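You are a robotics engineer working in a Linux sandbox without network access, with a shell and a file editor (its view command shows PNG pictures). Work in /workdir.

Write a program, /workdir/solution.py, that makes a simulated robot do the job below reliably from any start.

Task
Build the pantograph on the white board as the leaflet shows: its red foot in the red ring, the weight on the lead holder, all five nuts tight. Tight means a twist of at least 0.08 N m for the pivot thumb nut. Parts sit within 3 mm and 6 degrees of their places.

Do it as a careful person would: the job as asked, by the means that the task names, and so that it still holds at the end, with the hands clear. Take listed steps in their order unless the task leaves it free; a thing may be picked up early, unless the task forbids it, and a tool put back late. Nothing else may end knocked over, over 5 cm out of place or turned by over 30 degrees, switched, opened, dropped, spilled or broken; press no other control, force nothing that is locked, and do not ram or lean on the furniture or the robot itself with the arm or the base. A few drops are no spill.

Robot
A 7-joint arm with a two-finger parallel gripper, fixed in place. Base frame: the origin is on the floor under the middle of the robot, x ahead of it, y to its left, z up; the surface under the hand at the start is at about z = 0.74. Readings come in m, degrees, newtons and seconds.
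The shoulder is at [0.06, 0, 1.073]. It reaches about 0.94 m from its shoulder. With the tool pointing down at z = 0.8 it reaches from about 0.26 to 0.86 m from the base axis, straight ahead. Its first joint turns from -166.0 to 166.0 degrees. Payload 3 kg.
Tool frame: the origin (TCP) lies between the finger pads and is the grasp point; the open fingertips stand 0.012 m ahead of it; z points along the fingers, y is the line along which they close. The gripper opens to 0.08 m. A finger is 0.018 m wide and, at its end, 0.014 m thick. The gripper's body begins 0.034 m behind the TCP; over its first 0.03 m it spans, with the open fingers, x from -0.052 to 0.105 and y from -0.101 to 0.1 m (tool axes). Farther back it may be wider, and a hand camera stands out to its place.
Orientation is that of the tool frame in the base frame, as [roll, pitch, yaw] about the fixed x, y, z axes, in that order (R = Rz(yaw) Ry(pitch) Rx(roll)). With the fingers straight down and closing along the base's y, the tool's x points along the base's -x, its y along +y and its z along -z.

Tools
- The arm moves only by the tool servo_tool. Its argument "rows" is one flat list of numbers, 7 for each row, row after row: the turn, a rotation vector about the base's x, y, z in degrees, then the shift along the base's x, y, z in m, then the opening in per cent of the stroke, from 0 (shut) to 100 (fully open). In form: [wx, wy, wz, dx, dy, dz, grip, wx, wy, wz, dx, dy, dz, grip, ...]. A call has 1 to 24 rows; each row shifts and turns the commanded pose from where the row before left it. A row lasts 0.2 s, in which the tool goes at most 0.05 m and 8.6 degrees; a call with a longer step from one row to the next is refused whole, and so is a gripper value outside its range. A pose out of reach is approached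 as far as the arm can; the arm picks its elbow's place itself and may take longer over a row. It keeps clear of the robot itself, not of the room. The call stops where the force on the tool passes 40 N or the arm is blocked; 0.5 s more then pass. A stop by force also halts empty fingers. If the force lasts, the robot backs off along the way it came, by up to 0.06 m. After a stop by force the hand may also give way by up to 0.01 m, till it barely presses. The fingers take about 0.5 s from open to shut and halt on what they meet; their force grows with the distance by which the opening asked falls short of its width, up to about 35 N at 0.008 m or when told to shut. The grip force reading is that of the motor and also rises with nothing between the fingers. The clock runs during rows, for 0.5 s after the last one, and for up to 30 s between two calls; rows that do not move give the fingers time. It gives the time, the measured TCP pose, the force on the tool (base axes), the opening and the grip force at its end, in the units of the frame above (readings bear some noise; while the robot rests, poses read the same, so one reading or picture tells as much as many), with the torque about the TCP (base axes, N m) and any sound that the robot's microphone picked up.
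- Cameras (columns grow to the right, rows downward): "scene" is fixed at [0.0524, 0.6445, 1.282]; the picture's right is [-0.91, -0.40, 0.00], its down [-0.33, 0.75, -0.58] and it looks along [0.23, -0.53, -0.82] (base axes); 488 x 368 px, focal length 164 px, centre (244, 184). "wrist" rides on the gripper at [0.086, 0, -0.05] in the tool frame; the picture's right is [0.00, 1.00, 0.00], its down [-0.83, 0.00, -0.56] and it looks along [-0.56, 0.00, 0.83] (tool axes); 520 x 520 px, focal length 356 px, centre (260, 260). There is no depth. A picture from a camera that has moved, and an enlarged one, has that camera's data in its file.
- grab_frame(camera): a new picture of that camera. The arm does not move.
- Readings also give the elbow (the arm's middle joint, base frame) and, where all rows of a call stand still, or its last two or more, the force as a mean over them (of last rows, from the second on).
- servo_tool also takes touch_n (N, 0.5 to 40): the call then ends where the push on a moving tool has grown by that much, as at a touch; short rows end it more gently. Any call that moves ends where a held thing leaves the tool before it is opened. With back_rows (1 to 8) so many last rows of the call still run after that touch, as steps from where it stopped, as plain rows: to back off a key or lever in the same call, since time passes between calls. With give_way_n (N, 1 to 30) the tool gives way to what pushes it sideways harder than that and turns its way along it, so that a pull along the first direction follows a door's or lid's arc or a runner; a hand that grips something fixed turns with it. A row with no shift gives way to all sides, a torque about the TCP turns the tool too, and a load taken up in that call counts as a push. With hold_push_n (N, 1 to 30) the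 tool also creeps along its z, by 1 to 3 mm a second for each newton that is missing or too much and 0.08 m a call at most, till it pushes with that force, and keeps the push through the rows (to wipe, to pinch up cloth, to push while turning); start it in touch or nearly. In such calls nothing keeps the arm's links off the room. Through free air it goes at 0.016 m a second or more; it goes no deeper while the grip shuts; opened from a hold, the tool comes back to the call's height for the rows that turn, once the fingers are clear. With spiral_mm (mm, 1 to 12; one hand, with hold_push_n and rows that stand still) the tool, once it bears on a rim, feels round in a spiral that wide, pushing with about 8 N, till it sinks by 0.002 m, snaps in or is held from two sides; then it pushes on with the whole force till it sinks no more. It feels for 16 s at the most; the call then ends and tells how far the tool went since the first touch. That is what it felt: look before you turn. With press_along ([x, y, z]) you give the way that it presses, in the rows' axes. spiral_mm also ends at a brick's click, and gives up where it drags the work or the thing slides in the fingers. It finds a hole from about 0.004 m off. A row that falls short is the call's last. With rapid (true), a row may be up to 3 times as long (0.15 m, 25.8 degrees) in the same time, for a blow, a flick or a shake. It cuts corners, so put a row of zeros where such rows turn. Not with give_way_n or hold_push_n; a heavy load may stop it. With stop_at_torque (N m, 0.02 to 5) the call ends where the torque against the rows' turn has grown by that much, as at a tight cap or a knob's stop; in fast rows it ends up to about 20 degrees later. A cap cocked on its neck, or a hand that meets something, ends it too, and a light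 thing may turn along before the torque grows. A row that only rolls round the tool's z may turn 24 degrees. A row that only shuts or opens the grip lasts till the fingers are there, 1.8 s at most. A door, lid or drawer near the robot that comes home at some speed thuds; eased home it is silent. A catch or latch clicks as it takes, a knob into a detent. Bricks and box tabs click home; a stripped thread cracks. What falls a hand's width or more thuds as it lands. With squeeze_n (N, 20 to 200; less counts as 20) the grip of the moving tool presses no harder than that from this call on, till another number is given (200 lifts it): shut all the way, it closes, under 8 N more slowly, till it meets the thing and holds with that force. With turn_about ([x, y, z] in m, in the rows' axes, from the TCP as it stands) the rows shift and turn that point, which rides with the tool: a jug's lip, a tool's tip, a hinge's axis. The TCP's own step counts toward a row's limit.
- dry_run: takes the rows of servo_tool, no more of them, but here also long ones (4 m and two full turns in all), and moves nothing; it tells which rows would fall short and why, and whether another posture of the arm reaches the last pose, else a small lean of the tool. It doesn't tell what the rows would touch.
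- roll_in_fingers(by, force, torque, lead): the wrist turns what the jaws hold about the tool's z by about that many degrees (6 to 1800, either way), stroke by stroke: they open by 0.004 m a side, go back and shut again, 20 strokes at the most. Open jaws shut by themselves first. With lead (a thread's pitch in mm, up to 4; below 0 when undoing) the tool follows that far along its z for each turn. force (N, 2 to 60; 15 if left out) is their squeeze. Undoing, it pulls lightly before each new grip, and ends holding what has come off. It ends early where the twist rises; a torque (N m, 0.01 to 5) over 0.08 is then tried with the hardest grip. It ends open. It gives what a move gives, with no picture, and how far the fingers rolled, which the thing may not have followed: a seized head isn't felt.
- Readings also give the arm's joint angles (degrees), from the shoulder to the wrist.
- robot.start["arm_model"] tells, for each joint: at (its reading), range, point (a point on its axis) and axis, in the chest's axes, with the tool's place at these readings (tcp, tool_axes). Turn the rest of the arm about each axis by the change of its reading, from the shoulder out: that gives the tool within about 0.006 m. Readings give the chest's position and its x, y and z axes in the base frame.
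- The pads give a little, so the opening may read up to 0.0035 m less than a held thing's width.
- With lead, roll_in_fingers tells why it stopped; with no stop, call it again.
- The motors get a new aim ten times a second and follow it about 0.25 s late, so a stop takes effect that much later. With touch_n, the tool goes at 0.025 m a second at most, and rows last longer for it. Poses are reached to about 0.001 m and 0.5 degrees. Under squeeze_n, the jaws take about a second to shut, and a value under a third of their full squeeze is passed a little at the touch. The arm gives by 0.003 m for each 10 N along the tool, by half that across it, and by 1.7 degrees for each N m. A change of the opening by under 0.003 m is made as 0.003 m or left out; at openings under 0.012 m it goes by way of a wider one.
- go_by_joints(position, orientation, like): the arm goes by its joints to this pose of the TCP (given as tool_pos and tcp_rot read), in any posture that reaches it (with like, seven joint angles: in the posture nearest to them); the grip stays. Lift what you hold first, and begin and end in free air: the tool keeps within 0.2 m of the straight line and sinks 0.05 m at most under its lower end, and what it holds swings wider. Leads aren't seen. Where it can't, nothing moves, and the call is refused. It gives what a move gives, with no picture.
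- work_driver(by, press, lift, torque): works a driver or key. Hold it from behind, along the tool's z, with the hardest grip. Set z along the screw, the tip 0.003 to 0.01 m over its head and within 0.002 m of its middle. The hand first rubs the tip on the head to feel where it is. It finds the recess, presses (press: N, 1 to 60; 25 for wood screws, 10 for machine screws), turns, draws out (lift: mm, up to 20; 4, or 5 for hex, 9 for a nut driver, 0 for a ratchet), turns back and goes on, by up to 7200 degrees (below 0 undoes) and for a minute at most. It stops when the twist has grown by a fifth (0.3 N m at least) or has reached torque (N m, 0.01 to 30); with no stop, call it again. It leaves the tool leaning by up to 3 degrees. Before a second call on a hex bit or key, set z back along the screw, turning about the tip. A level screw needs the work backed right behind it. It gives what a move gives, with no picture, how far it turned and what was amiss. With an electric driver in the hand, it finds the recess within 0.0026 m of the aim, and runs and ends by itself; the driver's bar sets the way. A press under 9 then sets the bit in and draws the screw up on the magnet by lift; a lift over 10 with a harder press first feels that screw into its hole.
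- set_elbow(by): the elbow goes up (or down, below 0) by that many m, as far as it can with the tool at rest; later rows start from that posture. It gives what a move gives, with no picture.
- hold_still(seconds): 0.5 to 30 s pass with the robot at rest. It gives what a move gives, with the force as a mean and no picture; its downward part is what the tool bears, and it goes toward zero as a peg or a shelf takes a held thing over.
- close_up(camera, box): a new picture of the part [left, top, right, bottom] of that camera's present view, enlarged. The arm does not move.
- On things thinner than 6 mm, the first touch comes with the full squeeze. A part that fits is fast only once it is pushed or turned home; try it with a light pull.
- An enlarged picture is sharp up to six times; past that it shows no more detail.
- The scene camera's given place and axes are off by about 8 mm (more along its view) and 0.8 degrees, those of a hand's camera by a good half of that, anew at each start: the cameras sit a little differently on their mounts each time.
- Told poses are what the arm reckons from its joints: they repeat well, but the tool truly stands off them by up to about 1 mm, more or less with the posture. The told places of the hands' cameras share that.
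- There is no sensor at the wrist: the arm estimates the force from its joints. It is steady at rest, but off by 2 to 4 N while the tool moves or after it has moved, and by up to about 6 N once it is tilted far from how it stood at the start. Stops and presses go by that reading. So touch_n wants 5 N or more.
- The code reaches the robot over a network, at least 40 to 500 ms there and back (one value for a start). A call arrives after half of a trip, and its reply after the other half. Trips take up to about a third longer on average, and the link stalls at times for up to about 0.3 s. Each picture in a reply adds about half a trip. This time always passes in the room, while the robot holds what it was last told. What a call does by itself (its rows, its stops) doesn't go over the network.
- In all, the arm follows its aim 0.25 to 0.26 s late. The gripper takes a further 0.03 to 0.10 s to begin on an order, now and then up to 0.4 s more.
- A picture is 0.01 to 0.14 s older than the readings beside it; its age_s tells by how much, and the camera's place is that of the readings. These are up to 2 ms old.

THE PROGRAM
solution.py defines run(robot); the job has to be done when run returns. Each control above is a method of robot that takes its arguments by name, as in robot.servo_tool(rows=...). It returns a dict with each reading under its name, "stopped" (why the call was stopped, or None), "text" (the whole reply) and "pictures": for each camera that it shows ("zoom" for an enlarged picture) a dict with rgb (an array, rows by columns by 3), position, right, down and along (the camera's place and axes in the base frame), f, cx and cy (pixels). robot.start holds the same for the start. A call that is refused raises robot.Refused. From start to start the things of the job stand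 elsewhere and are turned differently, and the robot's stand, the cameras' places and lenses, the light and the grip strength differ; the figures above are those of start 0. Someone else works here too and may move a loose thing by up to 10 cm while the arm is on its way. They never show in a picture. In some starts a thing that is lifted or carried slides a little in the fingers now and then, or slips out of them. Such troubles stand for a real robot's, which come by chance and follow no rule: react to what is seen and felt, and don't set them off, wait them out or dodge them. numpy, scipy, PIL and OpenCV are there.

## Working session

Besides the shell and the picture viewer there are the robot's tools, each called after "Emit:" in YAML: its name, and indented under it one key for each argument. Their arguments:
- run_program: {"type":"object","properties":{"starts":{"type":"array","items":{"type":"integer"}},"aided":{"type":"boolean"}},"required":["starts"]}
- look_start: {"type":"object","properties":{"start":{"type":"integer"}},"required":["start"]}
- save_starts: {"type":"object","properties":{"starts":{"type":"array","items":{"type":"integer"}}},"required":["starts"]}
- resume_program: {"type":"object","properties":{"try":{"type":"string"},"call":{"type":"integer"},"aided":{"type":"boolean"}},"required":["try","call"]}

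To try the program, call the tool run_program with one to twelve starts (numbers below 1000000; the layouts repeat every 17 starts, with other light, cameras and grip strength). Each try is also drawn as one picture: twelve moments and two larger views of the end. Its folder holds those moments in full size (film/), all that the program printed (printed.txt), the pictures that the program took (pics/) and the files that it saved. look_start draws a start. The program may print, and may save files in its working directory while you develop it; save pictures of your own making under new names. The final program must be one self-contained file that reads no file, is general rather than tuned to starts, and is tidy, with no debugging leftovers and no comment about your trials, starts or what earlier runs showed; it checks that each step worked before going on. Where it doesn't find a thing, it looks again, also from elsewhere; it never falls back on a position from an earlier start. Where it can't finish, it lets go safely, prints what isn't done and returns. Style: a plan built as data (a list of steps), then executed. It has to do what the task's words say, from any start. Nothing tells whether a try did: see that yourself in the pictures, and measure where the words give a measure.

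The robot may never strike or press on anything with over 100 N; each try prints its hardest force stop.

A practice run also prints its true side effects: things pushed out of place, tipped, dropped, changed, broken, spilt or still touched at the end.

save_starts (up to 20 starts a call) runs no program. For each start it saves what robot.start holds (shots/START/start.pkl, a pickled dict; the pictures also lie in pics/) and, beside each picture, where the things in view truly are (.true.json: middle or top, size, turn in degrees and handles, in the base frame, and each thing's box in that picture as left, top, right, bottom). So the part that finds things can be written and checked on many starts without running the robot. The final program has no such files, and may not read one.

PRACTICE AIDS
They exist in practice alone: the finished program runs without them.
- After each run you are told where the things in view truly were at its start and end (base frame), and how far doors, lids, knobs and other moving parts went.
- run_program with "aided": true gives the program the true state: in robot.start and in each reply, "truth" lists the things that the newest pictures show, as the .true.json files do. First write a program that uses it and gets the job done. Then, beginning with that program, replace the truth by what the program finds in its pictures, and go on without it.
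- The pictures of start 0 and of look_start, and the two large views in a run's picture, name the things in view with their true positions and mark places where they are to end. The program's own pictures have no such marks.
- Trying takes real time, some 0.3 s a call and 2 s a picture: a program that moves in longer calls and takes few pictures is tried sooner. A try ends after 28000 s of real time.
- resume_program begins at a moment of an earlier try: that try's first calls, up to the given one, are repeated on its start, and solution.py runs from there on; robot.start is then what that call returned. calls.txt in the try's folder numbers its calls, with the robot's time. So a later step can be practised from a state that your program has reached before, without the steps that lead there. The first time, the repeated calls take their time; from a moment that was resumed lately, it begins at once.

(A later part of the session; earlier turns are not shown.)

Emit:
run_program:
  starts: [35,36,37,38,39,40,41,42,43,44,45,46]
  aided: true

```text
start 35: the program ran to its end; ended at 1732 s after 707 calls; force stops 0; side effects: none; picture: runs/020_start35/film.png
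truly, at the start (base frame, m): long pale bar middle [0.726, 0.156, 0.765], turned 0.0 degrees; short pale bar middle [0.58, 0.235, 0.765], turned 0.0 degrees; long dark bar middle [0.641, -0.33, 0.769], turned 0.0 degrees; short dark bar middle [0.58, -0.395, 0.764], turned 0.0 degrees; ring weight middle [0.778, -0.453, 0.755], turned -176.0 degrees; pivot thumb nut middle [0.557, -0.446, 0.755], turned -117.0 degrees; pivot thumb nut middle [0.479, -0.456, 0.755], turned 158.0 degrees; pivot thumb nut middle [0.608, -0.463, 0.755], turned 26.0 degrees; pivot thumb nut middle [0.763, -0.397, 0.755], turned 66.0 degrees; pivot thumb nut middle [0.683, -0.395, 0.755], turned 20.0 degrees
truly, at the end (base frame, m): long pale bar middle [0.657, -0.003, 0.775], turned -40.0 degrees; short pale bar middle [0.612, -0.119, 0.775], turned -41.0 degrees; long dark bar middle [0.656, -0.158, 0.777], turned -140.0 degrees; short dark bar middle [0.612, -0.041, 0.781], turned 40.0 degrees; lead holder middle [0.565, -0.235, 0.799], turned -89.0 degrees; ring weight middle [0.565, -0.236, 0.823], turned -130.0 degrees; pivot thumb nut middle [0.657, -0.158, 0.791], turned 103.0 degrees; pivot thumb nut middle [0.749, -0.08, 0.791], turned 48.0 degrees; pivot thumb nut middle [0.566, 0.075, 0.78], turned -86.0 degrees; pivot thumb nut middle [0.657, -0.003, 0.791], turned -102.0 degrees; pivot thumb nut middle [0.566, -0.079, 0.791], turned 180.0 degrees; white drawing board middle [0.641, -0.08, 0.764], turned -90.0 degrees; pantograph kit board middle [0.64, -0.08, 0.76], turned -90.0 degrees; pantograph leaflet middle [0.948, -0.093, 0.873], turned -90.0 degrees
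washer on the right stud: the washer has slid in the fingers
washer on the right stud: the washer has slid in the fingers
washer on the red stud: the washer has slid in the fingers
washer on the red stud: the washer has slid in the fingers
washer on the red stud: the washer has slid in the fingers
washer on the red stud: the washer has slid in the fingers

start 36: the program ran to its end; ended at 1813 s after 797 calls; force stops 0; side effects: none; picture: runs/020_start36/film.png
truly, at the start (base frame, m): long pale bar middle [0.262, 0.573, 0.765], turned 45.0 degrees; short pale bar middle [0.216, 0.585, 0.765], turned 43.0 degrees; nylon washer middle [0.092, 0.594, 0.759], turned -45.0 degrees; nylon washer middle [0.134, 0.636, 0.759], turned -45.0 degrees; nylon washer middle [0.177, 0.679, 0.759], turned -45.0 degrees; nylon washer middle [0.219, 0.721, 0.759], turned -45.0 degrees; long dark bar middle [0.616, 0.22, 0.769], turned 45.0 degrees; short dark bar middle [0.619, 0.131, 0.764], turned 45.0 degrees; lead holder middle [0.293, 0.697, 0.789], turned -45.0 degrees; ring weight middle [0.696, 0.146, 0.755], turned -160.0 degrees; pivot thumb nut middle [0.651, 0.096, 0.755], turned -81.0 degrees; pivot thumb nut middle [0.53, 0.035, 0.746], turned -38.0 degrees; pivot thumb nut middle [0.583, 0.029, 0.755], turned 43.0 degrees; pivot thumb nut middle [0.783, 0.185, 0.755], turned 137.0 degrees; pivot thumb nut middle [0.804, 0.241, 0.755], turned 106.0 degrees; white drawing board middle [0.438, 0.396, 0.764], turned -45.0 degrees
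truly, at the end (base frame, m): long pale bar middle [0.396, 0.462, 0.775], turned 5.0 degrees; short pale bar middle [0.446, 0.348, 0.775], turned 5.0 degrees; long dark bar middle [0.505, 0.352, 0.777], turned -95.0 degrees; short dark bar middle [0.391, 0.403, 0.781], turned 85.0 degrees; lead holder middle [0.496, 0.234, 0.799], turned -34.0 degrees; ring weight middle [0.496, 0.234, 0.823], turned -114.0 degrees; pivot thumb nut middle [0.277, 0.452, 0.78], turned -150.0 degrees; pivot thumb nut middle [0.506, 0.353, 0.791], turned -177.0 degrees; pivot thumb nut middle [0.386, 0.343, 0.791], turned 145.0 degrees; pivot thumb nut middle [0.396, 0.462, 0.791], turned -35.0 degrees; pivot thumb nut middle [0.516, 0.472, 0.791], turned -57.0 degrees; white drawing board middle [0.439, 0.396, 0.764], turned -45.0 degrees; pantograph kit board middle [0.439, 0.396, 0.76], turned -45.0 degrees; pantograph leaflet middle [0.573, 0.695, 0.873], turned -51.0 degrees
washer on the left stud: the washer has slid in the fingers
washer on the left stud: the washer has slid in the fingers
washer on the left stud: the washer has slid in the fingers
washer on the red stud: the washer is no longer where it was
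short dark bar on the left and red studs: the stud with its washer is not seen in its place

start 37: the program ran to its end; ended at 1935 s after 767 calls; force stops 0; side effects: none; picture: runs/020_start37/film.png
truly, at the start (base frame, m): long pale bar middle [0.291, 0.501, 0.765], turned -138.0 degrees; short pale bar middle [0.172, 0.513, 0.765], turned 39.0 degrees; nylon washer middle [0.127, 0.559, 0.759], turned -45.0 degrees; nylon washer middle [0.17, 0.601, 0.759], turned -45.0 degrees; nylon washer middle [0.212, 0.644, 0.759], turned -45.0 degrees; long dark bar middle [0.626, 0.166, 0.769], turned -141.0 degrees; short dark bar middle [0.654, 0.096, 0.764], turned 45.0 degrees; lead holder middle [0.329, 0.661, 0.789], turned -45.0 degrees; ring weight middle [0.767, 0.209, 0.755], turned -45.0 degrees; pivot thumb nut middle [0.744, 0.118, 0.755], turned 19.0 degrees; pivot thumb nut middle [0.74, 0.282, 0.755], turned 174.0 degrees; pivot thumb nut middle [0.618, -0.026, 0.751], turned 19.0 degrees; pivot thumb nut middle [0.728, 0.17, 0.755], turned -30.0 degrees
truly, at the end (base frame, m): long pale bar middle [0.447, 0.413, 0.781], turned -16.0 degrees; short pale bar middle [0.483, 0.277, 0.778], turned -16.0 degrees; long dark bar middle [0.541, 0.259, 0.781], turned -100.0 degrees; short dark bar middle [0.436, 0.353, 0.786], turned 80.0 degrees; lead holder middle [0.351, 0.659, 0.789], turned -44.0 degrees; ring weight middle [0.791, 0.207, 0.755], turned -45.0 degrees; pivot thumb nut middle [0.332, 0.446, 0.786], turned 88.0 degrees; pivot thumb nut middle [0.447, 0.412, 0.797], turned 11.0 degrees; pivot thumb nut middle [0.625, -0.023, 0.746], turned 18.0 degrees; pivot thumb nut middle [0.753, 0.168, 0.755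], turned -159.0 degrees; yellow t-shirt middle [0.952, 0.302, 0.762], its own corners (two of the hem, then the upper outer ends) [[0.933, 0.25, 0.743], [0.951, 0.309, 0.742], [1.019, 0.281, 0.741], [0.84, 0.352, 0.741]], the middle of its top edge [0.96, 0.359, 0.742], 22% lying open; pantograph kit board middle [0.497, 0.359, 0.76], turned -45.0 degrees; white drawing board middle [0.491, 0.381, 0.77], turned -48.0 degrees
long pale bar on the post: the long pale bar is no longer where it was
washer on the left stud: the washer has slid in the fingers
washer on the left stud: the washer has slid in the fingers
washer on the left stud: the washer has slid in the fingers
long dark bar on the top and right studs: the long dark bar did not go onto the stud with its washer
nut tight on the top stud: the nut is not seen on its stud
nut tight on the top stud: the hand did not get there: out of reach
nut tight on the top stud: the stud in its hole is not seen in its place
nut tight on the top stud: the nut is not in the fingers
nut tight on the top stud: the stud in its hole is not seen in its place
nut tight on the top stud: the long pale bar is no longer in its place
long pale bar on the post: the long pale bar is not in the fingers
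long pale bar on the post: no long pale bar was found
long pale bar on the post: the short pale bar is no longer in its place
long pale bar on the post: no long pale bar was found
long pale bar on the post: no long pale bar was found
long pale bar on the post: no long pale bar was found
long pale bar on the post: the long dark bar is no longer in its place
long pale bar on the post: no long pale bar was found
long pale bar on the post: no long pale bar was found
Giving up: 10 attempts failed
Not done: long pale bar on the post

start 38: the program ran to its end; ended at 268 s after 145 calls; force stops 0; side effects: none; picture: runs/020_start38/film.png
truly, at the start (base frame, m): long pale bar middle [0.191, 0.502, 0.765], turned 45.0 degrees; short pale bar middle [0.081, 0.476, 0.765], turned -154.0 degrees; nylon washer middle [0.021, 0.523, 0.759], turned -45.0 degrees; nylon washer middle [0.064, 0.566, 0.759], turned -45.0 degrees; nylon washer middle [0.106, 0.608, 0.759], turned -45.0 degrees; nylon washer middle [0.148, 0.651, 0.759], turned -45.0 degrees; long dark bar middle [0.545, 0.149, 0.769], turned 45.0 degrees; short dark bar middle [0.548, 0.06, 0.764], turned 45.0 degrees; lead holder middle [0.223, 0.626, 0.789], turned -45.0 degrees; ring weight middle [0.606, 0.043, 0.755], turned 103.0 degrees; pivot thumb nut middle [0.555, -0.032, 0.755], turned -45.0 degrees; pivot thumb nut middle [0.726, 0.172, 0.755], turned 14.0 degrees; pivot thumb nut middle [0.658, 0.1, 0.755], turned -56.0 degrees; pivot thumb nut middle [0.485, -0.042, 0.748], turned 147.0 degrees; pivot thumb nut middle [0.635, 0.137, 0.755], turned 139.0 degrees; white drawing board middle [0.368, 0.325, 0.764], turned -45.0 degrees
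truly, at the end (base frame, m): long pale bar middle [0.325, 0.392, 0.775], turned 5.0 degrees; short pale bar middle [0.139, 0.403, 0.778], turned 166.0 degrees; nylon washer middle [0.021, 0.523, 0.759], turned -45.0 degrees; nylon washer middle [0.064, 0.566, 0.759], turned -45.0 degrees; nylon washer middle [0.106, 0.608, 0.759], turned -45.0 degrees; nylon washer middle [0.148, 0.651, 0.759], turned -45.0 degrees; long dark bar middle [0.545, 0.149, 0.769], turned 45.0 degrees; short dark bar middle [0.548, 0.06, 0.764], turned 45.0 degrees; lead holder middle [0.223, 0.626, 0.789], turned -45.0 degrees; ring weight middle [0.606, 0.043, 0.755], turned 103.0 degrees; pivot thumb nut middle [0.555, -0.032, 0.755], turned -45.0 degrees; pivot thumb nut middle [0.726, 0.172, 0.755], turned 14.0 degrees; pivot thumb nut middle [0.658, 0.1, 0.755], turned -56.0 degrees; pivot thumb nut middle [0.485, -0.042, 0.748], turned 147.0 degrees; pivot thumb nut middle [0.635, 0.137, 0.755], turned 139.0 degrees; white drawing board middle [0.368, 0.325, 0.764], turned -45.0 degrees
short pale bar with its red foot in the ring: the short pale bar is not in the fingers
short pale bar with its red foot in the ring: the hand did not get there: out of reach
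short pale bar with its red foot in the ring: the hand did not get there: out of reach
short pale bar with its red foot in the ring: the hand did not get there: out of reach
short pale bar with its red foot in the ring: the hand did not get there: out of reach
short pale bar with its red foot in the ring: the hand did not get there: out of reach
short pale bar with its red foot in the ring: the hand did not get there: out of reach
short pale bar with its red foot in the ring: the hand did not get there: out of reach
short pale bar with its red foot in the ring: the hand did not get there: out of reach
short pale bar with its red foot in the ring: the hand did not get there: out of reach
Giving up: 10 attempts failed
Not done: short pale bar with its red foot in the ring

start 39: the program ran to its end; ended at 1110 s after 663 calls; force stops 0; side effects: none; picture: runs/020_start39/film.png
truly, at the start (base frame, m): long pale bar middle [0.226, 0.608, 0.765], turned 45.0 degrees; short pale bar middle [0.138, 0.612, 0.765], turned 45.0 degrees; long dark bar middle [0.581, 0.255, 0.769], turned 45.0 degrees; short dark bar middle [0.583, 0.166, 0.764], turned 45.0 degrees; ring weight middle [0.769, 0.255, 0.755], turned -159.0 degrees; pivot thumb nut middle [0.532, 0.05, 0.746], turned -136.0 degrees; pivot thumb nut middle [0.633, 0.139, 0.755], turned -178.0 degrees; pivot thumb nut middle [0.696, 0.171, 0.755], turned -71.0 degrees; pivot thumb nut middle [0.713, 0.218, 0.755], turned -128.0 degrees; pivot thumb nut middle [0.731, 0.321, 0.755], turned 95.0 degrees
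truly, at the end (base frame, m): long pale bar middle [0.36, 0.498, 0.775], turned 5.0 degrees; short pale bar middle [0.409, 0.383, 0.775], turned 4.0 degrees; nylon washer middle [0.35, 0.379, 0.776], turned -163.0 degrees; nylon washer middle [0.48, 0.508, 0.776], turned -1.0 degrees; nylon washer middle [0.36, 0.498, 0.776], turned 118.0 degrees; long dark bar middle [0.47, 0.387, 0.777], turned -95.0 degrees; short dark bar middle [0.58, 0.169, 0.764], turned 46.0 degrees; pivot thumb nut middle [0.532, 0.05, 0.746], turned -136.0 degrees; pivot thumb nut middle [0.633, 0.139, 0.755], turned -178.0 degrees; pivot thumb nut middle [0.696, 0.171, 0.755], turned -71.0 degrees; pivot thumb nut middle [0.713, 0.218, 0.755], turned -128.0 degrees; pivot thumb nut middle [0.731, 0.321, 0.755], turned 95.0 degrees; white drawing board middle [0.403, 0.431, 0.764], turned -45.0 degrees; pantograph kit board middle [0.403, 0.431, 0.76], turned -45.0 degrees; yellow t-shirt middle [0.882, 0.372, 0.762], its own corners (two of the hem, then the upper outer ends) [[0.863, 0.32, 0.743], [0.88, 0.379, 0.742], [0.948, 0.352, 0.741], [0.769, 0.423, 0.741]], the middle of its top edge [0.889, 0.429, 0.742], 22% lying open
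long pale bar on the post: the long pale bar is no longer where it was
washer on the left stud: the washer has slid in the fingers
washer on the left stud: the washer has slid in the fingers
washer on the left stud: the washer has slid in the fingers
washer on the left stud: the washer has slid in the fingers
washer on the red stud: the washer has slid in the fingers
short dark bar on the left and red studs: the stud with its washer is not seen in its place
short dark bar on the left and red studs: the stud with its washer is not seen in its place
short dark bar on the left and red studs: the stud with its washer is not seen in its place
short dark bar on the left and red studs: the stud with its washer is not seen in its place
short dark bar on the left and red studs: the stud with its washer is not seen in its place
short dark bar on the left and red studs: the stud with its washer is not seen in its place
short dark bar on the left and red studs: the stud with its washer is not seen in its place
short dark bar on the left and red studs: the stud with its washer is not seen in its place
short dark bar on the left and red studs: the stud with its washer is not seen in its place
short dark bar on the left and red studs: the stud with its washer is not seen in its place
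Giving up: 10 attempts failed
Not done: short dark bar on the left and red studs

start 40: the program ran to its end; ended at 444 s after 270 calls; force stops 5, the hardest at 63 N; side effects: pivot washer is still touched; picture: runs/020_start40/film.png
truly, at the start (base frame, m): long pale bar middle [0.332, 0.502, 0.765], turned 45.0 degrees; short pale bar middle [0.221, 0.666, 0.76], turned 67.0 degrees; long dark bar middle [0.704, 0.163, 0.769], turned -128.0 degrees; short dark bar middle [0.689, 0.06, 0.764], turned 45.0 degrees; ring weight middle [0.837, 0.208, 0.755], turned 80.0 degrees; pivot thumb nut middle [0.775, 0.117, 0.755], turned 81.0 degrees; pivot thumb nut middle [0.688, -0.023, 0.755], turned -107.0 degrees; pivot thumb nut middle [0.756, 0.064, 0.755], turned -33.0 degrees; pivot thumb nut middle [0.886, 0.168, 0.755], turned 59.0 degrees; pivot thumb nut middle [0.571, -0.008, 0.746], turned -28.0 degrees; white drawing board middle [0.509, 0.325, 0.764], turned -45.0 degrees; pantograph kit board middle [0.509, 0.325, 0.76], turned -45.0 degrees
truly, at the end (base frame, m): long pale bar middle [0.466, 0.391, 0.775], turned 5.0 degrees; short pale bar middle [0.517, 0.277, 0.775], turned 5.0 degrees; nylon washer middle [0.248, 0.608, 0.759], turned -45.0 degrees; nylon washer middle [0.295, 0.646, 0.867], turned 109.0 degrees; long dark bar middle [0.704, 0.163, 0.769], turned -128.0 degrees; short dark bar middle [0.689, 0.06, 0.764], turned 45.0 degrees; ring weight middle [0.837, 0.208, 0.755], turned 80.0 degrees; pivot thumb nut middle [0.688, -0.023, 0.755], turned -108.0 degrees; pivot thumb nut middle [0.571, -0.008, 0.746], turned -28.0 degrees; white drawing board middle [0.509, 0.325, 0.764], turned -45.0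 degrees; pantograph kit board middle [0.509, 0.325, 0.76], turned -45.0 degrees
washer on the left stud: the washer has slid in the fingers
washer on the left stud: the washer has slid in the fingers
washer on the left stud: the washer has slid in the fingers
washer on the left stud: the washer has slid in the fingers
washer on the left stud: the hand did not get there: stopped in row 5: the force on the tool passed its limit at 60 N (the readings are from after the stop); the commanded pose is now the measured one
washer on the left stud: the washer has slid in the fingers
washer on the left stud: the hand did not get there: stopped in row 5: the force on the tool passed its limit at 55 N (the readings are from after the stop); the commanded pose is now the measured one
washer on the left stud: the hand did not get there: stopped in row 7: the force on the tool passed its limit at 63 N (the readings are from after the stop); the commanded pose is now the measured one
washer on the left stud: the washer has slid in the fingers
washer on the left stud: the hand did not get there: stopped in row 5: the force on the tool passed its limit at 63 N (the readings are from after the stop); the commanded pose is now the measured one
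Giving up: 10 attempts failed
Not done: washer on the left stud

start 41: the program ran to its end; ended at 529 s after 348 calls; force stops 0; side effects: none; picture: runs/020_start41/film.png
truly, at the start (base frame, m): long pale bar middle [0.329, 0.656, 0.765], turned 43.0 degrees; short pale bar middle [0.208, 0.612, 0.765], turned 45.0 degrees; long dark bar middle [0.651, 0.255, 0.769], turned 45.0 degrees; short dark bar middle [0.654, 0.166, 0.764], turned 45.0 degrees; ring weight middle [0.803, 0.265, 0.755], turned -128.0 degrees; pivot thumb nut middle [0.668, 0.121, 0.755], turned -137.0 degrees; pivot thumb nut middle [0.587, 0.075, 0.75], turned -167.0 degrees; pivot thumb nut middle [0.713, 0.261, 0.755], turned -61.0 degrees; pivot thumb nut middle [0.757, 0.209, 0.755], turned 79.0 degrees; pivot thumb nut middle [0.803, 0.328, 0.755], turned 65.0 degrees; white drawing board middle [0.474, 0.431, 0.764], turned -45.0 degrees; pantograph kit board middle [0.474, 0.431, 0.76], turned -45.0 degrees
truly, at the end (base frame, m): long pale bar middle [0.43, 0.498, 0.775], turned 5.0 degrees; short pale bar middle [0.481, 0.383, 0.775], turned 5.0 degrees; nylon washer middle [0.244, 0.78, 0.751], turned -2.0 degrees; long dark bar middle [0.651, 0.255, 0.769], turned 45.0 degrees; short dark bar middle [0.654, 0.166, 0.764], turned 45.0 degrees; lead holder middle [0.328, 0.732, 0.789], turned -45.0 degrees; ring weight middle [0.802, 0.265, 0.755], turned -128.0 degrees; pivot thumb nut middle [0.668, 0.121, 0.755], turned -137.0 degrees; pivot thumb nut middle [0.587, 0.075, 0.75], turned -167.0 degrees; pivot thumb nut middle [0.713, 0.261, 0.755], turned -61.0 degrees; pivot thumb nut middle [0.757, 0.21, 0.755], turned 79.0 degrees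; pivot thumb nut middle [0.802, 0.328, 0.755], turned 65.0 degrees; white drawing board middle [0.474, 0.431, 0.764], turned -45.0 degrees; pantograph kit board middle [0.474, 0.431, 0.76], turned -45.0 degrees; pantograph leaflet middle [0.697, 0.694, 0.873], turned -51.0 degrees
washer on the top stud: the washer has slid in the fingers
washer on the top stud: the washer has slid in the fingers
washer on the top stud: the washer has slid in the fingers
washer on the top stud: the hand has no room to take the washer
washer on the red stud: the hand has no room to take the washer
washer on the red stud: the hand has no room to take the washer
washer on the red stud: the hand has no room to take the washer
washer on the red stud: the hand has no room to take the washer
washer on the red stud: the hand has no room to take the washer
washer on the red stud: the hand has no room to take the washer
washer on the red stud: the hand has no room to take the washer
washer on the red stud: the hand has no room to take the washer
washer on the red stud: the hand has no room to take the washer
washer on the red stud: the hand has no room to take the washer
Giving up: 10 attempts failed
Not done: washer on the red stud

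start 42: the program ran to its end; ended at 1198 s after 825 calls; force stops 0; side effects: none; picture: runs/020_start42/film.png
truly, at the start (base frame, m): long pale bar middle [0.282, 0.52, 0.765], turned -130.0 degrees; short pale bar middle [0.244, 0.576, 0.765], turned 45.0 degrees; nylon washer middle [0.163, 0.594, 0.759], turned -45.0 degrees; nylon washer middle [0.205, 0.636, 0.759], turned -45.0 degrees; nylon washer middle [0.247, 0.679, 0.759], turned -45.0 degrees; nylon washer middle [0.29, 0.721, 0.759], turned -45.0 degrees; long dark bar middle [0.687, 0.22, 0.769], turned 45.0 degrees; short dark bar middle [0.689, 0.131, 0.764], turned 45.0 degrees; lead holder middle [0.364, 0.697, 0.789], turned -45.0 degrees; ring weight middle [0.774, 0.238, 0.755], turned -27.0 degrees; pivot thumb nut middle [0.678, 0.022, 0.755], turned -41.0 degrees; pivot thumb nut middle [0.739, 0.081, 0.755], turned -45.0 degrees; pivot thumb nut middle [0.577, 0.085, 0.751], turned -42.0 degrees; pivot thumb nut middle [0.829, 0.214, 0.755], turned -133.0 degrees; pivot thumb nut middle [0.799, 0.127, 0.755], turned -174.0 degrees; white drawing board middle [0.509, 0.396, 0.764], turned -45.0 degrees
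truly, at the end (base frame, m): long pale bar middle [0.466, 0.463, 0.775], turned 4.0 degrees; short pale bar middle [0.517, 0.348, 0.775], turned 4.0 degrees; nylon washer middle [0.466, 0.463, 0.776], turned -128.0 degrees; nylon washer middle [0.457, 0.343, 0.776], turned -146.0 degrees; long dark bar middle [0.576, 0.351, 0.777], turned -94.0 degrees; short dark bar middle [0.677, 0.233, 0.752], turned 59.0 degrees; lead holder middle [0.364, 0.697, 0.789], turned -45.0 degrees; ring weight middle [0.774, 0.238, 0.755], turned -27.0 degrees; pivot thumb nut middle [0.739, 0.081, 0.755], turned -45.0 degrees; pivot thumb nut middle [0.829, 0.214, 0.755], turned -133.0 degrees; pivot thumb nut middle [0.799, 0.127, 0.755], turned -174.0 degrees; white drawing board middle [0.51, 0.396, 0.764], turned -45.0 degrees; pantograph kit board middle [0.509, 0.396, 0.76], turned -45.0 degrees; yellow t-shirt middle [0.988, 0.337, 0.762], its own corners (two of the hem, then the upper outer ends) [[0.969, 0.285, 0.743], [0.986, 0.344, 0.742], [1.054, 0.317, 0.741], [0.875, 0.388, 0.741]], the middle of its top edge [0.995, 0.394, 0.742], 22% lying open
short pale bar with its red foot in the ring: the short pale bar is no longer where it was
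washer on the left stud: the washer has slid in the fingers
washer on the left stud: the washer has slid in the fingers
washer on the left stud: the washer has slid in the fingers
washer on the left stud: the washer has slid in the fingers
washer on the left stud: the washer is not in the fingers
washer on the top stud: the washer has slid in the fingers
washer on the top stud: the washer has slid in the fingers
washer on the top stud: the washer has slid in the fingers
washer on the top stud: the washer has slid in the fingers
washer on the top stud: the washer has slid in the fingers
washer on the top stud: the washer has slid in the fingers
washer on the top stud: the washer has slid in the fingers
short dark bar on the left and red studs: the stud with its washer is not seen in its place
short dark bar on the left and red studs: the stud with its washer is not seen in its place
short dark bar on the left and red studs: the stud with its washer is not seen in its place
short dark bar on the left and red studs: the stud with its washer is not seen in its place
short dark bar on the left and red studs: the stud with its washer is not seen in its place
short dark bar on the left and red studs: the stud with its washer is not seen in its place
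short dark bar on the left and red studs: the stud with its washer is not seen in its place
short dark bar on the left and red studs: the stud with its washer is not seen in its place
short dark bar on the left and red studs: the stud with its washer is not seen in its place
short dark bar on the left and red studs: the stud with its washer is not seen in its place
Giving up: 10 attempts failed
Not done: short dark bar on the left and red studs

start 43: the program ran to its end; ended at 381 s after 253 calls; force stops 0; side effects: pivot washer is still touched; picture: runs/020_start43/film.png
truly, at the start (base frame, m): long pale bar middle [0.227, 0.46, 0.765], turned -130.0 degrees; short pale bar middle [0.173, 0.506, 0.765], turned 45.0 degrees; nylon washer middle [0.134, 0.566, 0.759], turned -45.0 degrees; nylon washer middle [0.177, 0.608, 0.759], turned -45.0 degrees; long dark bar middle [0.616, 0.149, 0.769], turned 45.0 degrees; short dark bar middle [0.619, 0.06, 0.764], turned 45.0 degrees; lead holder middle [0.293, 0.626, 0.789], turned -45.0 degrees; ring weight middle [0.699, 0.13, 0.755], turned -174.0 degrees; pivot thumb nut middle [0.819, 0.151, 0.755], turned 78.0 degrees; pivot thumb nut middle [0.629, 0.006, 0.755], turned 23.0 degrees; pivot thumb nut middle [0.689, 0.054, 0.755], turned -28.0 degrees; pivot thumb nut middle [0.782, 0.207, 0.755], turned -33.0 degrees; pivot thumb nut middle [0.741, 0.081, 0.755], turned -24.0 degrees; white drawing board middle [0.438, 0.325, 0.764], turned -45.0 degrees; pantograph kit board middle [0.438, 0.325, 0.76], turned -45.0 degrees
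truly, at the end (base frame, m): long pale bar middle [0.395, 0.392, 0.775], turned 5.0 degrees; short pale bar middle [0.445, 0.277, 0.775], turned 4.0 degrees; nylon washer middle [0.505, 0.281, 0.776], turned 154.0 degrees; nylon washer middle [0.386, 0.272, 0.865], turned -112.0 degrees; nylon washer middle [0.395, 0.392, 0.776], turned -19.0 degrees; nylon washer middle [0.514, 0.403, 0.776], turned -165.0 degrees; long dark bar middle [0.616, 0.149, 0.769], turned 45.0 degrees; short dark bar middle [0.619, 0.06, 0.764], turned 45.0 degrees; ring weight middle [0.699, 0.13, 0.755], turned -174.0 degrees; pivot thumb nut middle [0.629, 0.006, 0.755], turned 23.0 degrees; pivot thumb nut middle [0.689, 0.054, 0.755], turned -28.0 degrees; pivot thumb nut middle [0.741, 0.081, 0.755], turned -24.0 degrees; white drawing board middle [0.438, 0.325, 0.764], turned -45.0 degrees; pantograph kit board middle [0.438, 0.325, 0.76], turned -45.0 degrees; pantograph leaflet middle [0.681, 0.57, 0.873], turned -37.0 degrees
washer on the top stud: the washer is not in the fingers
washer on the red stud: the washer has slid in the fingers
washer on the red stud: the stud is not seen in its place
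washer on the red stud: there is no free way for the hand
washer on the red stud: there is no free way for the hand
washer on the red stud: the stud is not seen in its place
washer on the red stud: there is no free way for the hand
washer on the red stud: the stud is not seen in its place
washer on the red stud: there is no free way for the hand
washer on the red stud: the stud is not seen in its place
washer on the red stud: there is no free way for the hand
Giving up: 10 attempts failed
Not done: washer on the red stud

start 44: the program ran to its end; ended at 1174 s after 742 calls; force stops 0; side effects: none; picture: runs/020_start44/film.png
truly, at the start (base frame, m): long pale bar middle [0.368, 0.467, 0.765], turned 45.0 degrees; short pale bar middle [0.248, 0.436, 0.765], turned -118.0 degrees; long dark bar middle [0.722, 0.114, 0.769], turned 45.0 degrees; short dark bar middle [0.725, 0.025, 0.764], turned 45.0 degrees; ring weight middle [0.836, 0.161, 0.755], turned 131.0 degrees; pivot thumb nut middle [0.731, -0.049, 0.755], turned -110.0 degrees; pivot thumb nut middle [0.685, -0.098, 0.751], turned -50.0 degrees; pivot thumb nut middle [0.768, -0.018, 0.755], turned 136.0 degrees; pivot thumb nut middle [0.844, 0.106, 0.755], turned 15.0 degrees; pivot thumb nut middle [0.915, 0.132, 0.755], turned 81.0 degrees
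truly, at the end (base frame, m): long pale bar middle [0.504, 0.356, 0.775], turned 5.0 degrees; short pale bar middle [0.554, 0.242, 0.775], turned 5.0 degrees; nylon washer middle [0.504, 0.356, 0.776], turned 180.0 degrees; nylon washer middle [0.494, 0.237, 0.776], turned 140.0 degrees; long dark bar middle [0.614, 0.246, 0.777], turned -95.0 degrees; short dark bar middle [0.729, 0.023, 0.764], turned 46.0 degrees; ring weight middle [0.839, 0.16, 0.755], turned 131.0 degrees; pivot thumb nut middle [0.733, -0.05, 0.755], turned -110.0 degrees; pivot thumb nut middle [0.77, -0.019, 0.755], turned 136.0 degrees; pivot thumb nut middle [0.846, 0.105, 0.755], turned 15.0 degrees; pivot thumb nut middle [0.917, 0.131, 0.755], turned 80.0 degrees; white drawing board middle [0.547, 0.29, 0.764], turned -45.0 degrees; pantograph kit board middle [0.547, 0.29, 0.76], turned -45.0 degrees; yellow t-shirt middle [1.023, 0.231, 0.762], its own corners (two of the hem, then the upper outer ends) [[1.004, 0.179, 0.743], [1.022, 0.238, 0.742], [1.09, 0.21, 0.741], [0.911, 0.281, 0.741]], the middle of its top edge [1.03, 0.288, 0.742], 22% lying open
long pale bar on the post: the long pale bar is not in the fingers
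short pale bar with its red foot in the ring: the short pale bar is not in the fingers
washer on the left stud: the washer has slid in the fingers
washer on the left stud: the washer has slid in the fingers
washer on the left stud: the washer has slid in the fingers
washer on the top stud: the washer has slid in the fingers
washer on the right stud: the washer has slid in the fingers
washer on the right stud: the washer has slid in the fingers
washer on the right stud: the washer has slid in the fingers
washer on the red stud: the washer is not in the fingers
short dark bar on the left and red studs: the stud with its washer is not seen in its place
short dark bar on the left and red studs: the stud with its washer is not seen in its place
short dark bar on the left and red studs: the stud with its washer is not seen in its place
short dark bar on the left and red studs: the stud with its washer is not seen in its place
short dark bar on the left and red studs: the stud with its washer is not seen in its place
short dark bar on the left and red studs: the stud with its washer is not seen in its place
short dark bar on the left and red studs: the stud with its washer is not seen in its place
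short dark bar on the left and red studs: the stud with its washer is not seen in its place
short dark bar on the left and red studs: the stud with its washer is not seen in its place
short dark bar on the left and red studs: the stud with its washer is not seen in its place
Giving up: 10 attempts failed
Not done: short dark bar on the left and red studs

start 45: the program ran to its end; ended at 1943 s after 774 calls; force stops 0; side effects: none; picture: runs/020_start45/film.png
truly, at the start (base frame, m): long pale bar middle [0.302, 0.472, 0.765], turned 59.0 degrees; short pale bar middle [0.244, 0.506, 0.765], turned 45.0 degrees; long dark bar middle [0.687, 0.149, 0.769], turned 45.0 degrees; short dark bar middle [0.689, 0.06, 0.764], turned 45.0 degrees; ring weight middle [0.774, 0.139, 0.755], turned 43.0 degrees; pivot thumb nut middle [0.629, -0.025, 0.755], turned -126.0 degrees; pivot thumb nut middle [0.573, 0.031, 0.755], turned 170.0 degrees; pivot thumb nut middle [0.832, 0.086, 0.755], turned 138.0 degrees; pivot thumb nut middle [0.794, 0.19, 0.755], turned 97.0 degrees; pivot thumb nut middle [0.895, 0.151, 0.755], turned 123.0 degrees; white drawing board middle [0.509, 0.325, 0.764], turned -45.0 degrees; pantograph kit board middle [0.509, 0.325, 0.76], turned -45.0 degrees
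truly, at the end (base frame, m): long pale bar middle [0.467, 0.391, 0.775], turned 5.0 degrees; short pale bar middle [0.517, 0.277, 0.775], turned 5.0 degrees; long dark bar middle [0.577, 0.281, 0.777], turned -94.0 degrees; short dark bar middle [0.462, 0.332, 0.781], turned 85.0 degrees; lead holder middle [0.568, 0.163, 0.799], turned -90.0 degrees; ring weight middle [0.569, 0.163, 0.823], turned 54.0 degrees; pivot thumb nut middle [0.587, 0.401, 0.791], turned 123.0 degrees; pivot thumb nut middle [0.577, 0.282, 0.791], turned -58.0 degrees; pivot thumb nut middle [0.347, 0.381, 0.78], turned -122.0 degrees; pivot thumb nut middle [0.457, 0.272, 0.791], turned -42.0 degrees; pivot thumb nut middle [0.467, 0.391, 0.791], turned 8.0 degrees; white drawing board middle [0.51, 0.325, 0.764], turned -45.0 degrees; pantograph kit board middle [0.51, 0.325, 0.76], turned -45.0 degrees; pantograph leaflet middle [0.766, 0.55, 0.873], turned -39.0 degrees
short pale bar with its red foot in the ring: the hand has no room to fit the short pale bar
washer on the left stud: the washer has slid in the fingers
washer on the left stud: the washer has slid in the fingers
washer on the left stud: the washer has slid in the fingers
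washer on the top stud: the washer has slid in the fingers
washer on the top stud: the washer did not go onto the stud
washer on the red stud: the hand has no room to fit the washer
short dark bar on the left and red studs: the stud with its washer is not seen in its place
short dark bar on the left and red studs: the stud with its washer is not seen in its place

start 46: the program ran to its end; ended at 1027 s after 608 calls; force stops 1, the hardest at 40 N; side effects: pivot washer is still touched; picture: runs/020_start46/film.png
truly, at the start (base frame, m): long pale bar middle [0.226, 0.608, 0.765], turned 45.0 degrees; short pale bar middle [0.094, 0.563, 0.76], turned 24.0 degrees; nylon washer middle [0.056, 0.629, 0.759], turned -45.0 degrees; nylon washer middle [0.099, 0.672, 0.759], turned -45.0 degrees; nylon washer middle [0.141, 0.714, 0.759], turned -45.0 degrees; long dark bar middle [0.58, 0.255, 0.769], turned 45.0 degrees; short dark bar middle [0.583, 0.166, 0.764], turned 45.0 degrees; ring weight middle [0.747, 0.316, 0.755], turned 126.0 degrees; pivot thumb nut middle [0.763, 0.231, 0.755], turned 59.0 degrees; pivot thumb nut middle [0.476, 0.11, 0.751], turned -46.0 degrees; pivot thumb nut middle [0.637, 0.257, 0.755], turned 146.0 degrees; pivot thumb nut middle [0.536, 0.048, 0.751], turned 141.0 degrees; pivot thumb nut middle [0.699, 0.219, 0.755], turned 125.0 degrees; white drawing board middle [0.403, 0.431, 0.764], turned -45.0 degrees; pantograph kit board middle [0.403, 0.431, 0.76], turned -45.0 degrees
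truly, at the end (base frame, m): long pale bar middle [0.36, 0.498, 0.775], turned 5.0 degrees; short pale bar middle [0.41, 0.384, 0.775], turned 5.0 degrees; nylon washer middle [0.136, 0.708, 0.869], turned -162.0 degrees; long dark bar middle [0.58, 0.255, 0.769], turned 45.0 degrees; short dark bar middle [0.583, 0.166, 0.764], turned 45.0 degrees; ring weight middle [0.747, 0.316, 0.755], turned 126.0 degrees; white drawing board middle [0.403, 0.431, 0.764], turned -45.0 degrees; pantograph kit board middle [0.403, 0.431, 0.76], turned -45.0 degrees
washer on the left stud: the washer has slid in the fingers
washer on the left stud: the washer has slid in the fingers
washer on the left stud: the washer has slid in the fingers
washer on the left stud: the washer has slid in the fingers
washer on the left stud: the washer has slid in the fingers
washer on the left stud: the washer has slid in the fingers
washer on the right stud: the washer has slid in the fingers
washer on the right stud: the washer has slid in the fingers
washer on the right stud: the washer has slid in the fingers
washer on the right stud: the hand has no room to fit the washer
washer on the red stud: the washer has slid in the fingers
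washer on the red stud: the washer has slid in the fingers
washer on the red stud: the washer has slid in the fingers
washer on the red stud: the washer has slid in the fingers
washer on the red stud: the hand has no room to fit the washer
washer on the red stud: the hand did not get there: out of reach
washer on the red stud: the hand has no room to fit the washer
washer on the red stud: the hand did not get there: stopped in row 3: the force on the tool passed its limit at 40 N (the readings are from after the stop); the commanded pose is now the measured one
washer on the red stud: the hand has no room to fit the washer
washer on the red stud: the hand did not get there: out of reach
Giving up: 10 attempts failed
Not done: washer on the red stud
```

```bash
cd /workdir && cat dev/src/h_plan.py dev/src/g_bench.py
```

```text
# ---------------------------------------------------------------------------------------------
# Choosing where the hand goes
# ---------------------------------------------------------------------------------------------

FLOOR_GAP = 1.3
LEANS = (0, 12, -12, 22, -20, 32, -27, 42, 50)


def crowding(arm, tool, opening, obstacles):
    """The cost of a pose: endless where the hand cannot go, small where it has room."""
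    if not arm.reaches(tool):
        return np.inf
    free = room(tool, hand_boxes(opening), obstacles)
    if free[:4].min() < 0.4 or free[4:].min() < 3:
        return np.inf
    lean = angle_between(tool[:3, 2], -UP)
    return (np.exp(-free[:4] / 2.5).sum() + np.exp(-free[4:] / 6).sum() + lean / 60
            + (abs(arm.wrist_turn(tool) - 45) / 150) ** 4)


def above_floor(tool, opening):
    """The pose, lifted if the fingertips would not clear the floor."""
    tips = apply(tool, corners_of(hand_boxes(opening)[:4])).reshape(-1, 3)
    return raised(tool, max(0.0, FLOOR_GAP - (tips[:, 2] - floor_at(tips)).min()))


def grasps(part, leans):
    """Poses and openings with which the hand could take the part."""
    shape, axis = part.shape, part.place[:3, 2]
    if shape.slabs:
        holds = [(side * part.place[:3, 1], apply(part.place, (PITCH / 2 + side * offset, 0, BAR_THICK / 2)), cost)
                 for side in (-1, 1) for offset, cost in ((18, 0), (12, 0.2), (24, 0.3), (0, 0.6), (36, 0.8))]
    else:
        level = unit(np.cross(axis, UP)) if 1 < part.tilt < 179 else unit(np.cross(axis, (1, 0, 0)))
        closings = [turn(angle * axis) @ level for angle in range(0, 360, 15)]
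        holds = [(closing, part.middle, 3 * abs(closing[2])) for closing in closings if abs(closing[2]) < 0.3]
    for closing, point, cost in holds:
        down = -axis if shape.slabs else unit(closing[2] * closing - UP)
        for lean in leans:
            along = turn(lean * closing) @ down
            tool = pose(point + shape.grip * UP, np.array([np.cross(closing, along), closing, along]).T)
            for spare, tight in ((13, 0), (7, 0.4)):
                lifted = above_floor(tool, shape.width + spare)
                x, _, z = apply(inverse(lifted), point)
                if abs(x) < 8 and z < 11.6:
                    yield lifted, shape.width + spare, cost + tight + 0.15 * (lifted[2, 3] - tool[2, 3])


def squeezes(bar):
    """Poses and openings with which the hand could swing a fitted bar, the farther from its pivot the better."""
    for share in (0.75, 0.65, 0.3):
        point = apply(bar.place, (2 * share * bar.shape.middle[0], 0, BAR_THICK / 2 + bar.shape.grip))
        for swing in (0, 180):
            for lean in LEANS[:5]:
                tool = pose(point, hand_rotation(bearing(bar.place[:3, 0]) + swing, lean))
                yield above_floor(tool, 42), 42, 3 * (1 - share)


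def placings(shape, goal, hold):
    """Tool poses that put the held part at the goal, turned any way that its shape allows."""
    if shape.slabs:
        turns = [np.eye(4)] + [flat_pose((PITCH, 0), 0, 180)] * (shape is SHORT_DARK)
    else:
        turns = [flat_pose((0, 0), 0, angle) for angle in range(0, 360, 15)]
    return [(goal @ change @ inverse(hold), 0.0) for change in turns]


def set_downs(shape, spot, hold, heading):
    """Tool poses that put the held part down on the spot, and the cost of the tilt that each leaves it with."""
    level = np.degrees(np.arctan2(hold[0, 2], -hold[2, 2]))
    for lean in {float(np.clip(level, low, high)) for low, high in ((-28, 50), (-22, 44), (-12, 36))}:
        for swing in (0, 45, -45, 90, 135, 180):
            tool = pose(rotation=hand_rotation(heading + swing, lean))
            place = tool @ hold
            offset = np.array([*spot, float(floor_at(spot)) + 0.3]) - apply(place, shape.middle) * [1, 1, 0]
            tool = shifted(tool, offset - apply(place, shape.hull())[:, 2].min() * UP)
            tilt = angle_between(place[:3, 2], UP)
            yield above_floor(tool, shape.width + 10), min(tilt, 20) / 6 + tilt / 25


def best_of(arm, options, opening, obstacles):
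    """The cost and the pose of the best among pairs of a pose and its own cost."""
    best = (np.inf, None)
    for tool, cost in sorted(options, key=lambda option: option[1]):
        if cost >= best[0]:
            break
        best = min(best, (cost + crowding(arm, tool, opening, obstacles), tool), key=lambda option: option[0])
    return best


def choose_grasp(arm, part, options, endings, obstacles):
    """The grasp that does best, together with one of the endings that it allows if there are any, or None."""
    takes = [(cost + crowding(arm, tool, opening, obstacles), tool, opening) for tool, opening, cost in options]
    best, chosen = np.inf, None
    for cost, tool, opening in sorted(takes, key=lambda take: take[0]):
        if cost >= best - 0.3:
            break
        if endings:
            cost += best_of(arm, endings(inverse(tool) @ part.place), part.shape.width + 8, obstacles)[0]
        if cost < best:
            best, chosen = cost, (tool, opening)
    return chosen


def free_spot(arm, near, obstacles):
    """A place on the tray with room all round, in easy reach."""
    spots = np.concatenate([plane_grid((x, 0), (90, 130), TRAY_Z, 10).reshape(-1, 3) for x in (-315, 315)])
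    raised_points = obstacles[obstacles[:, 2] > TRAY_Z + 1]

    def merit(spot):
        free = np.linalg.norm(raised_points[:, :2] - spot[:2], axis=1).min()
        far = np.linalg.norm(apply(arm.kit, spot)[:2] - SHOULDER[:2])
        return min(free, 70) - 0.03 * np.linalg.norm(spot - near) - 0.4 * max(0, far - 640, 420 - far)

    return max(spots, key=merit)[:2]


def centred(shape, hold):
    """The hold once the pads have centred the part; a round part's y axis is laid along their line."""
    across = np.array([0.0, np.sign(hold[1, 1]) if shape.slabs else 1.0, 0.0])
    axis = unit(hold[:3, 2] * [1, 0, 1])
    rotation = np.array([np.cross(across, axis), across, axis]).T
    point = apply(inverse(hold), (0, 0, 0)) * [1, 0, 0] if shape.slabs else np.array(shape.middle, float)
    return squared(shape, pose(apply(hold, point) * [1, 0, 1] - rotation @ point, rotation))


def squared(shape, hold):
    """The hold, with a flat round part that is all but square to the fingers taken as just so."""
    if shape in (WASHER, NUT, WEIGHT) and angle_between(hold[:3, 2], -UP) < 3:
        return pose(hold[:3, 3], hand_rotation(0))
    return hold


# ---------------------------------------------------------------------------------------------
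# What lies where, and how much room it leaves
# ---------------------------------------------------------------------------------------------

STOCK = {LONG_DARK: 1, LONG_PALE: 1, SHORT_DARK: 1, SHORT_PALE: 1, HOLDER: 1, WEIGHT: 1, WASHER: 4, NUT: 5}
JUST_HANDLED = 3.0
LEAST_SCORE = {"pale": 0.6, "dark": 0.6, "blue": 0.3, "grey": 0.7, "black": 0.7, "brass": 0.5}

# What is fixed to the kit's tray and board: middle, half size and top.
STAND = np.array([-315.0, 110.0])
PEGS = [np.array([-385.0, y]) for y in (-105, -45, 15, 75)]
PEG_SHOULDER = -2.0
FIXTURES = [((-250, -95), (20, 5), -2), ((250, -80), (20, 5), 11), ((250, 75), (20, 5), 11),
            ((315, -25), (20, 5), 2), ((315, -95), (20, 5), 2), ((-201, 0), (6, 18), 0), ((201, 0), (6, 18), 0),
            (STAND, (12, 12), 23), (POST, (9, 9), 8), (POST, (2.5, 2.5), 20), (RING, (8, 8), 4),
            *[(peg, (3, 3), 3) for peg in PEGS]]
WRIST_BOXES = [((-27, -101, -100), (27, 101, -34)), ((-52, -22, -100), (0, 22, -46)),
               ((0, -25, -100), (112, 25, -47)), ((-55, -55, -260), (55, 55, -100))]


def hand_boxes(opening):
    half = opening / 2
    fingers = [((-wide, half + inner, top), (wide, half + outer, tip)) for inner, outer, wide, top, tip in FINGER_BOXES]
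    others = [((low[0], -high[1], low[2]), (high[0], -low[1], high[2])) for low, high in fingers]
    return np.array(fingers + others + WRIST_BOXES, float)


def corners_of(boxes):
    picks = np.array([[i, j, k] for i in (0, 1) for j in (0, 1) for k in (0, 1)], bool)
    return np.where(picks, boxes[:, None, 1], boxes[:, None, 0])


def fixed_points():
    points = [box_points((x - a, y - b, TRAY_Z), (x + a, y + b, top), 4.0) for (x, y), (a, b), top in FIXTURES]
    for (a, b), z in ((BOARD_HALF, 0.0), (TRAY_HALF, TRAY_Z)):
        points += [np.linspace((s * a, -b, z), (s * a, b, z), 60) for s in (-1, 1)]
        points += [np.linspace((-a, s * b, z), (a, s * b, z), 150) for s in (-1, 1)]
    return np.concatenate(points)


def room_behind(points):
    """Distance to the space behind the tray, which is left to the leaflet and whatever else lies there."""
    x, y, z = np.moveaxis(points, -1, 0)
    leaflet = np.max([0.9 * (176 + 0.5 * (z - TABLE_Z) - y), z - 260, x - 290, -380 - x], 0)
    return np.minimum(leaflet, np.maximum(174 - y, z - 25))


def room(frame, boxes, obstacles):
    """For each box that rides on the frame, its distance to the floor or the nearest obstacle."""
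    corners = apply(frame, corners_of(boxes))
    free = np.minimum(corners[..., 2] - floor_at(corners), room_behind(corners)).min(1)
    local = apply(inverse(frame), obstacles)
    local = local[((local > boxes[:, 0].min(0) - 30) & (local < boxes[:, 1].max(0) + 30)).all(1)]
    outside = np.maximum(np.maximum(boxes[:, None, 0] - local, local - boxes[:, None, 1]), 0)
    return np.minimum(free, np.sqrt((outside ** 2).sum(-1).min(1, initial=900.0)))


@dataclass(eq=False)
class Part:
    shape: Shape
    place: np.ndarray
    score: float = 1.0
    fitted: bool = False

    @property
    def middle(self):
        return apply(self.place, self.shape.middle)

    @property
    def tilt(self):
        return angle_between(self.place[:3, 2], UP)

    def covers(self, point, margin):
        """Whether the point lies over or under the part."""
        outline = apply(self.place, self.shape.hull())
        return np.linalg.norm(outline[:, :2] - point[:2], axis=1).min() < margin


def strays(shape, place, goal):
    """How far the part's two ends lie from where the goal has them, along the goal's axes."""
    ends = np.outer((0, 2), shape.middle)
    local = apply(inverse(goal) @ place, ends)
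    if shape is SHORT_DARK:
        local[:, :2] = local[np.argsort(local[:, 0]), :2]
    return local - ends


def resting_height(shape, xy):
    """Height of a round part's underside where it stands upright."""
    if shape is WASHER and min(np.linalg.norm(xy - peg) for peg in PEGS) < 4:
        return PEG_SHOULDER
    return float(floor_at(xy))


def marks_seen(views, shape, place, tone):
    return sum(colour_at(views, apply(place, ring(x, radius, z)), colour, tone)
               for x, radius, z, colour in shape.marks) / max(len(shape.marks), 1)


def fit_bar(views, shape, middle, yaw, tone, tilts=((0, 0), (0, -4), (0, 4))):
    """The pose of a bar that lies about there, either way round, and its agreement with the views."""
    doubt, fits = [8, 8, 8, 1, 3, 3], []
    guesses = [posed(shape, middle, turn([0, 0, yaw]) @ turn([0, pitch, 0]) @ turn([roll, 0, 0])) for roll, pitch in tilts]
    first = locate(views, shape, guesses, 5, 22, doubt, step=2.0, tries=2)[0]
    for place in (first, first @ flat_pose((2 * shape.middle[0], 0), 0, 180)):
        offsets = np.outer(np.arange(-60.0, 60.1), place[:3, 0])
        scores = sum(edge_scores(view, shape, place, offsets, 1.0) for view in views)
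        for _, _, index in peaks(scores[None] + 1.0, 0.0, 4, 2):
            there = refine(views, shape, shifted(place, offsets[index]), doubt, (2.5, 1.6, 1.0, 0.6, 0.4))
            score = agreement(views, shape, there)
            fits.append((score + 0.5 * marks_seen(views, shape, there, tone), score, there))
    _, score, place = max(fits, key=lambda fit: fit[0])
    return place, score


def fit_round(views, shape, guess):
    """The pose of a round part that lies about there, any way up, and its agreement with the views."""
    middle, fits = apply(guess, shape.middle), []
    axes = [axis for axis in all_directions(150) if shape in (NUT, HOLDER) or axis[2] > -0.1]
    for tried, along, free in (([UP], 16, 5), ([-UP] * (shape is NUT), 16, 5), (axes, 36, 20)):
        if tried and (len(tried) == 1 or max(fit for fit, _ in fits) < 0.75):
            guesses = [posed(shape, middle, upright(axis)) for axis in tried]
            place, fit = locate(views, shape, guesses, 8, along, [5, 5, 5, free, free, 1], tries=6)
            outside = apply(place, shape.hull())
            sunk = (floor_at(outside) - outside[:, 2]).max()
            fits.append((fit - np.clip(0.1 * (sunk - 1.5), 0, 0.25), place))
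    fit, place = max(fits, key=lambda entry: entry[0])
    middle, axis = apply(place, shape.middle), place[:3, 2]
    if shape in (WASHER, WEIGHT) and axis[2] < 0:
        axis = -axis
    if abs(axis[2]) > np.cos(np.radians(12)) and shape is not HOLDER:
        axis = np.sign(axis[2]) * UP
    place = posed(shape, middle, upright(axis))
    rest = resting_height(shape, middle[:2])
    if axis[2] == 1 and abs(place[2, 3] - rest) < 3:
        place = refine(views, shape, flat_pose(middle, rest), [2, 2, 0.01, 0.01, 0.01, 0.01])
    return place, fit


class Bench:
    """The parts as last seen."""

    def __init__(self):
        self.parts, self.dismissed, self.tone, self.fixed = [], [], None, fixed_points()

    def loose(self, shape):
        return [part for part in self.parts if part.shape is shape and not part.fitted]

    def likeliest(self, shape):
        def merit(part):
            return part.score - sum(other.shape is shape and np.linalg.norm(other.middle - part.middle) < 15
                                    for other in self.dismissed)

        return max(self.loose(shape), key=merit, default=None)

    def dismiss(self, part):
        self.parts = [other for other in self.parts if other is not part]
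        self.dismissed.append(part)

    def is_double(self, part):
        """Whether what was taken for a loose part is one that has been fitted."""
        return any(p.fitted and np.linalg.norm(p.middle - part.middle) < 6 for p in self.parts if p.shape is part.shape)

    def confirm(self, part):
        """Drops what was taken for another part in the same place."""
        self.parts = [other for other in self.parts if other is part or other.fitted or other.shape.slabs
                      or part.shape.slabs or np.linalg.norm((other.middle - part.middle)[:2]) > 11]

    def obstacles(self, without=None):
        return np.concatenate([self.fixed] + [apply(p.place, p.shape.hull()) for p in self.parts if p is not without])

    def in_front_of(self, part):
        """The shapes and poses of the parts that may hide some of this one."""
        return [(p.shape, p.place) for p in self.parts if p is not part and (p.fitted or p.shape.slabs or p.shape is HOLDER)
                and np.linalg.norm(p.middle - part.middle) < 250]

    def explained(self, views, shape, score, middle, yaw):
        """Whether something known accounts for what was spotted there."""
        if shape.slabs:
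            return any(p.shape.slabs and p.shape.colour == shape.colour
                       and all(p.covers(middle + s * towards(yaw), 6) for s in (-40, 0, 40)) for p in self.parts)
        known = [(p.shape, p.place) for p in self.parts
                 if not p.shape.slabs and (p.fitted or p.shape is shape or p.score > score + 0.3)]
        known += [(SLEEVE, p.place @ pose((2 * PITCH, 0, -19))) for p in self.parts if p.shape is LONG_DARK]
        eye = max((view.eye for view in views), key=lambda eye: unit(eye - middle)[2])
        return room_behind(middle) < -5 or any(
            other.hides(apply(inverse(place), eye), apply(inverse(place), [middle + 0.1 * (middle - eye)]), -1.0)[0]
            for other, place in known + [(POST_SEAT, flat_pose(POST, 0))])

    def take_stock(self, views, shapes=tuple(STOCK)):
        """Forgets the loose parts of these shapes that the views should show, and notes those that they do."""
        self.parts = [p for p in self.parts if p.fitted or p.shape not in shapes
                      or not any(view.sees(apply(p.place, p.shape.hull(20.0)), 12).all() for view in views)]
        shapes = [s for s in shapes if sum(p.fitted and p.shape is s for p in self.parts) < STOCK[s]]
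        for shape in (s for s in shapes if s.slabs):
            for score, middle, yaw in spot_bar(views, shape, self.tone):
                if score > LEAST_SCORE[shape.colour] and not self.explained(views, shape, score, middle, yaw):
                    place, fit = fit_bar(views, shape, middle - BAR_THICK / 2 * UP, yaw, self.tone)
                    if fit > 0.45:
                        self.parts = [p for p in self.parts if p.shape is not shape] + [Part(shape, place, score)]
                        break
        spotted = [(*spot, shape) for shape in shapes if not shape.slabs for spot in spot_round(views, shape, self.tone)]
        if HOLDER in shapes:
            spotted.append((LEAST_SCORE["blue"], np.array([*STAND, TRAY_Z + HOLDER.top]), 0.0, HOLDER))
        for score, middle, yaw, shape in sorted(spotted, key=lambda spot: -spot[0]):
            if score >= LEAST_SCORE[shape.colour] and not self.explained(views, shape, score, middle, yaw):
                self.parts.append(Part(shape, flat_pose(middle, resting_height(shape, middle[:2])), score))
```

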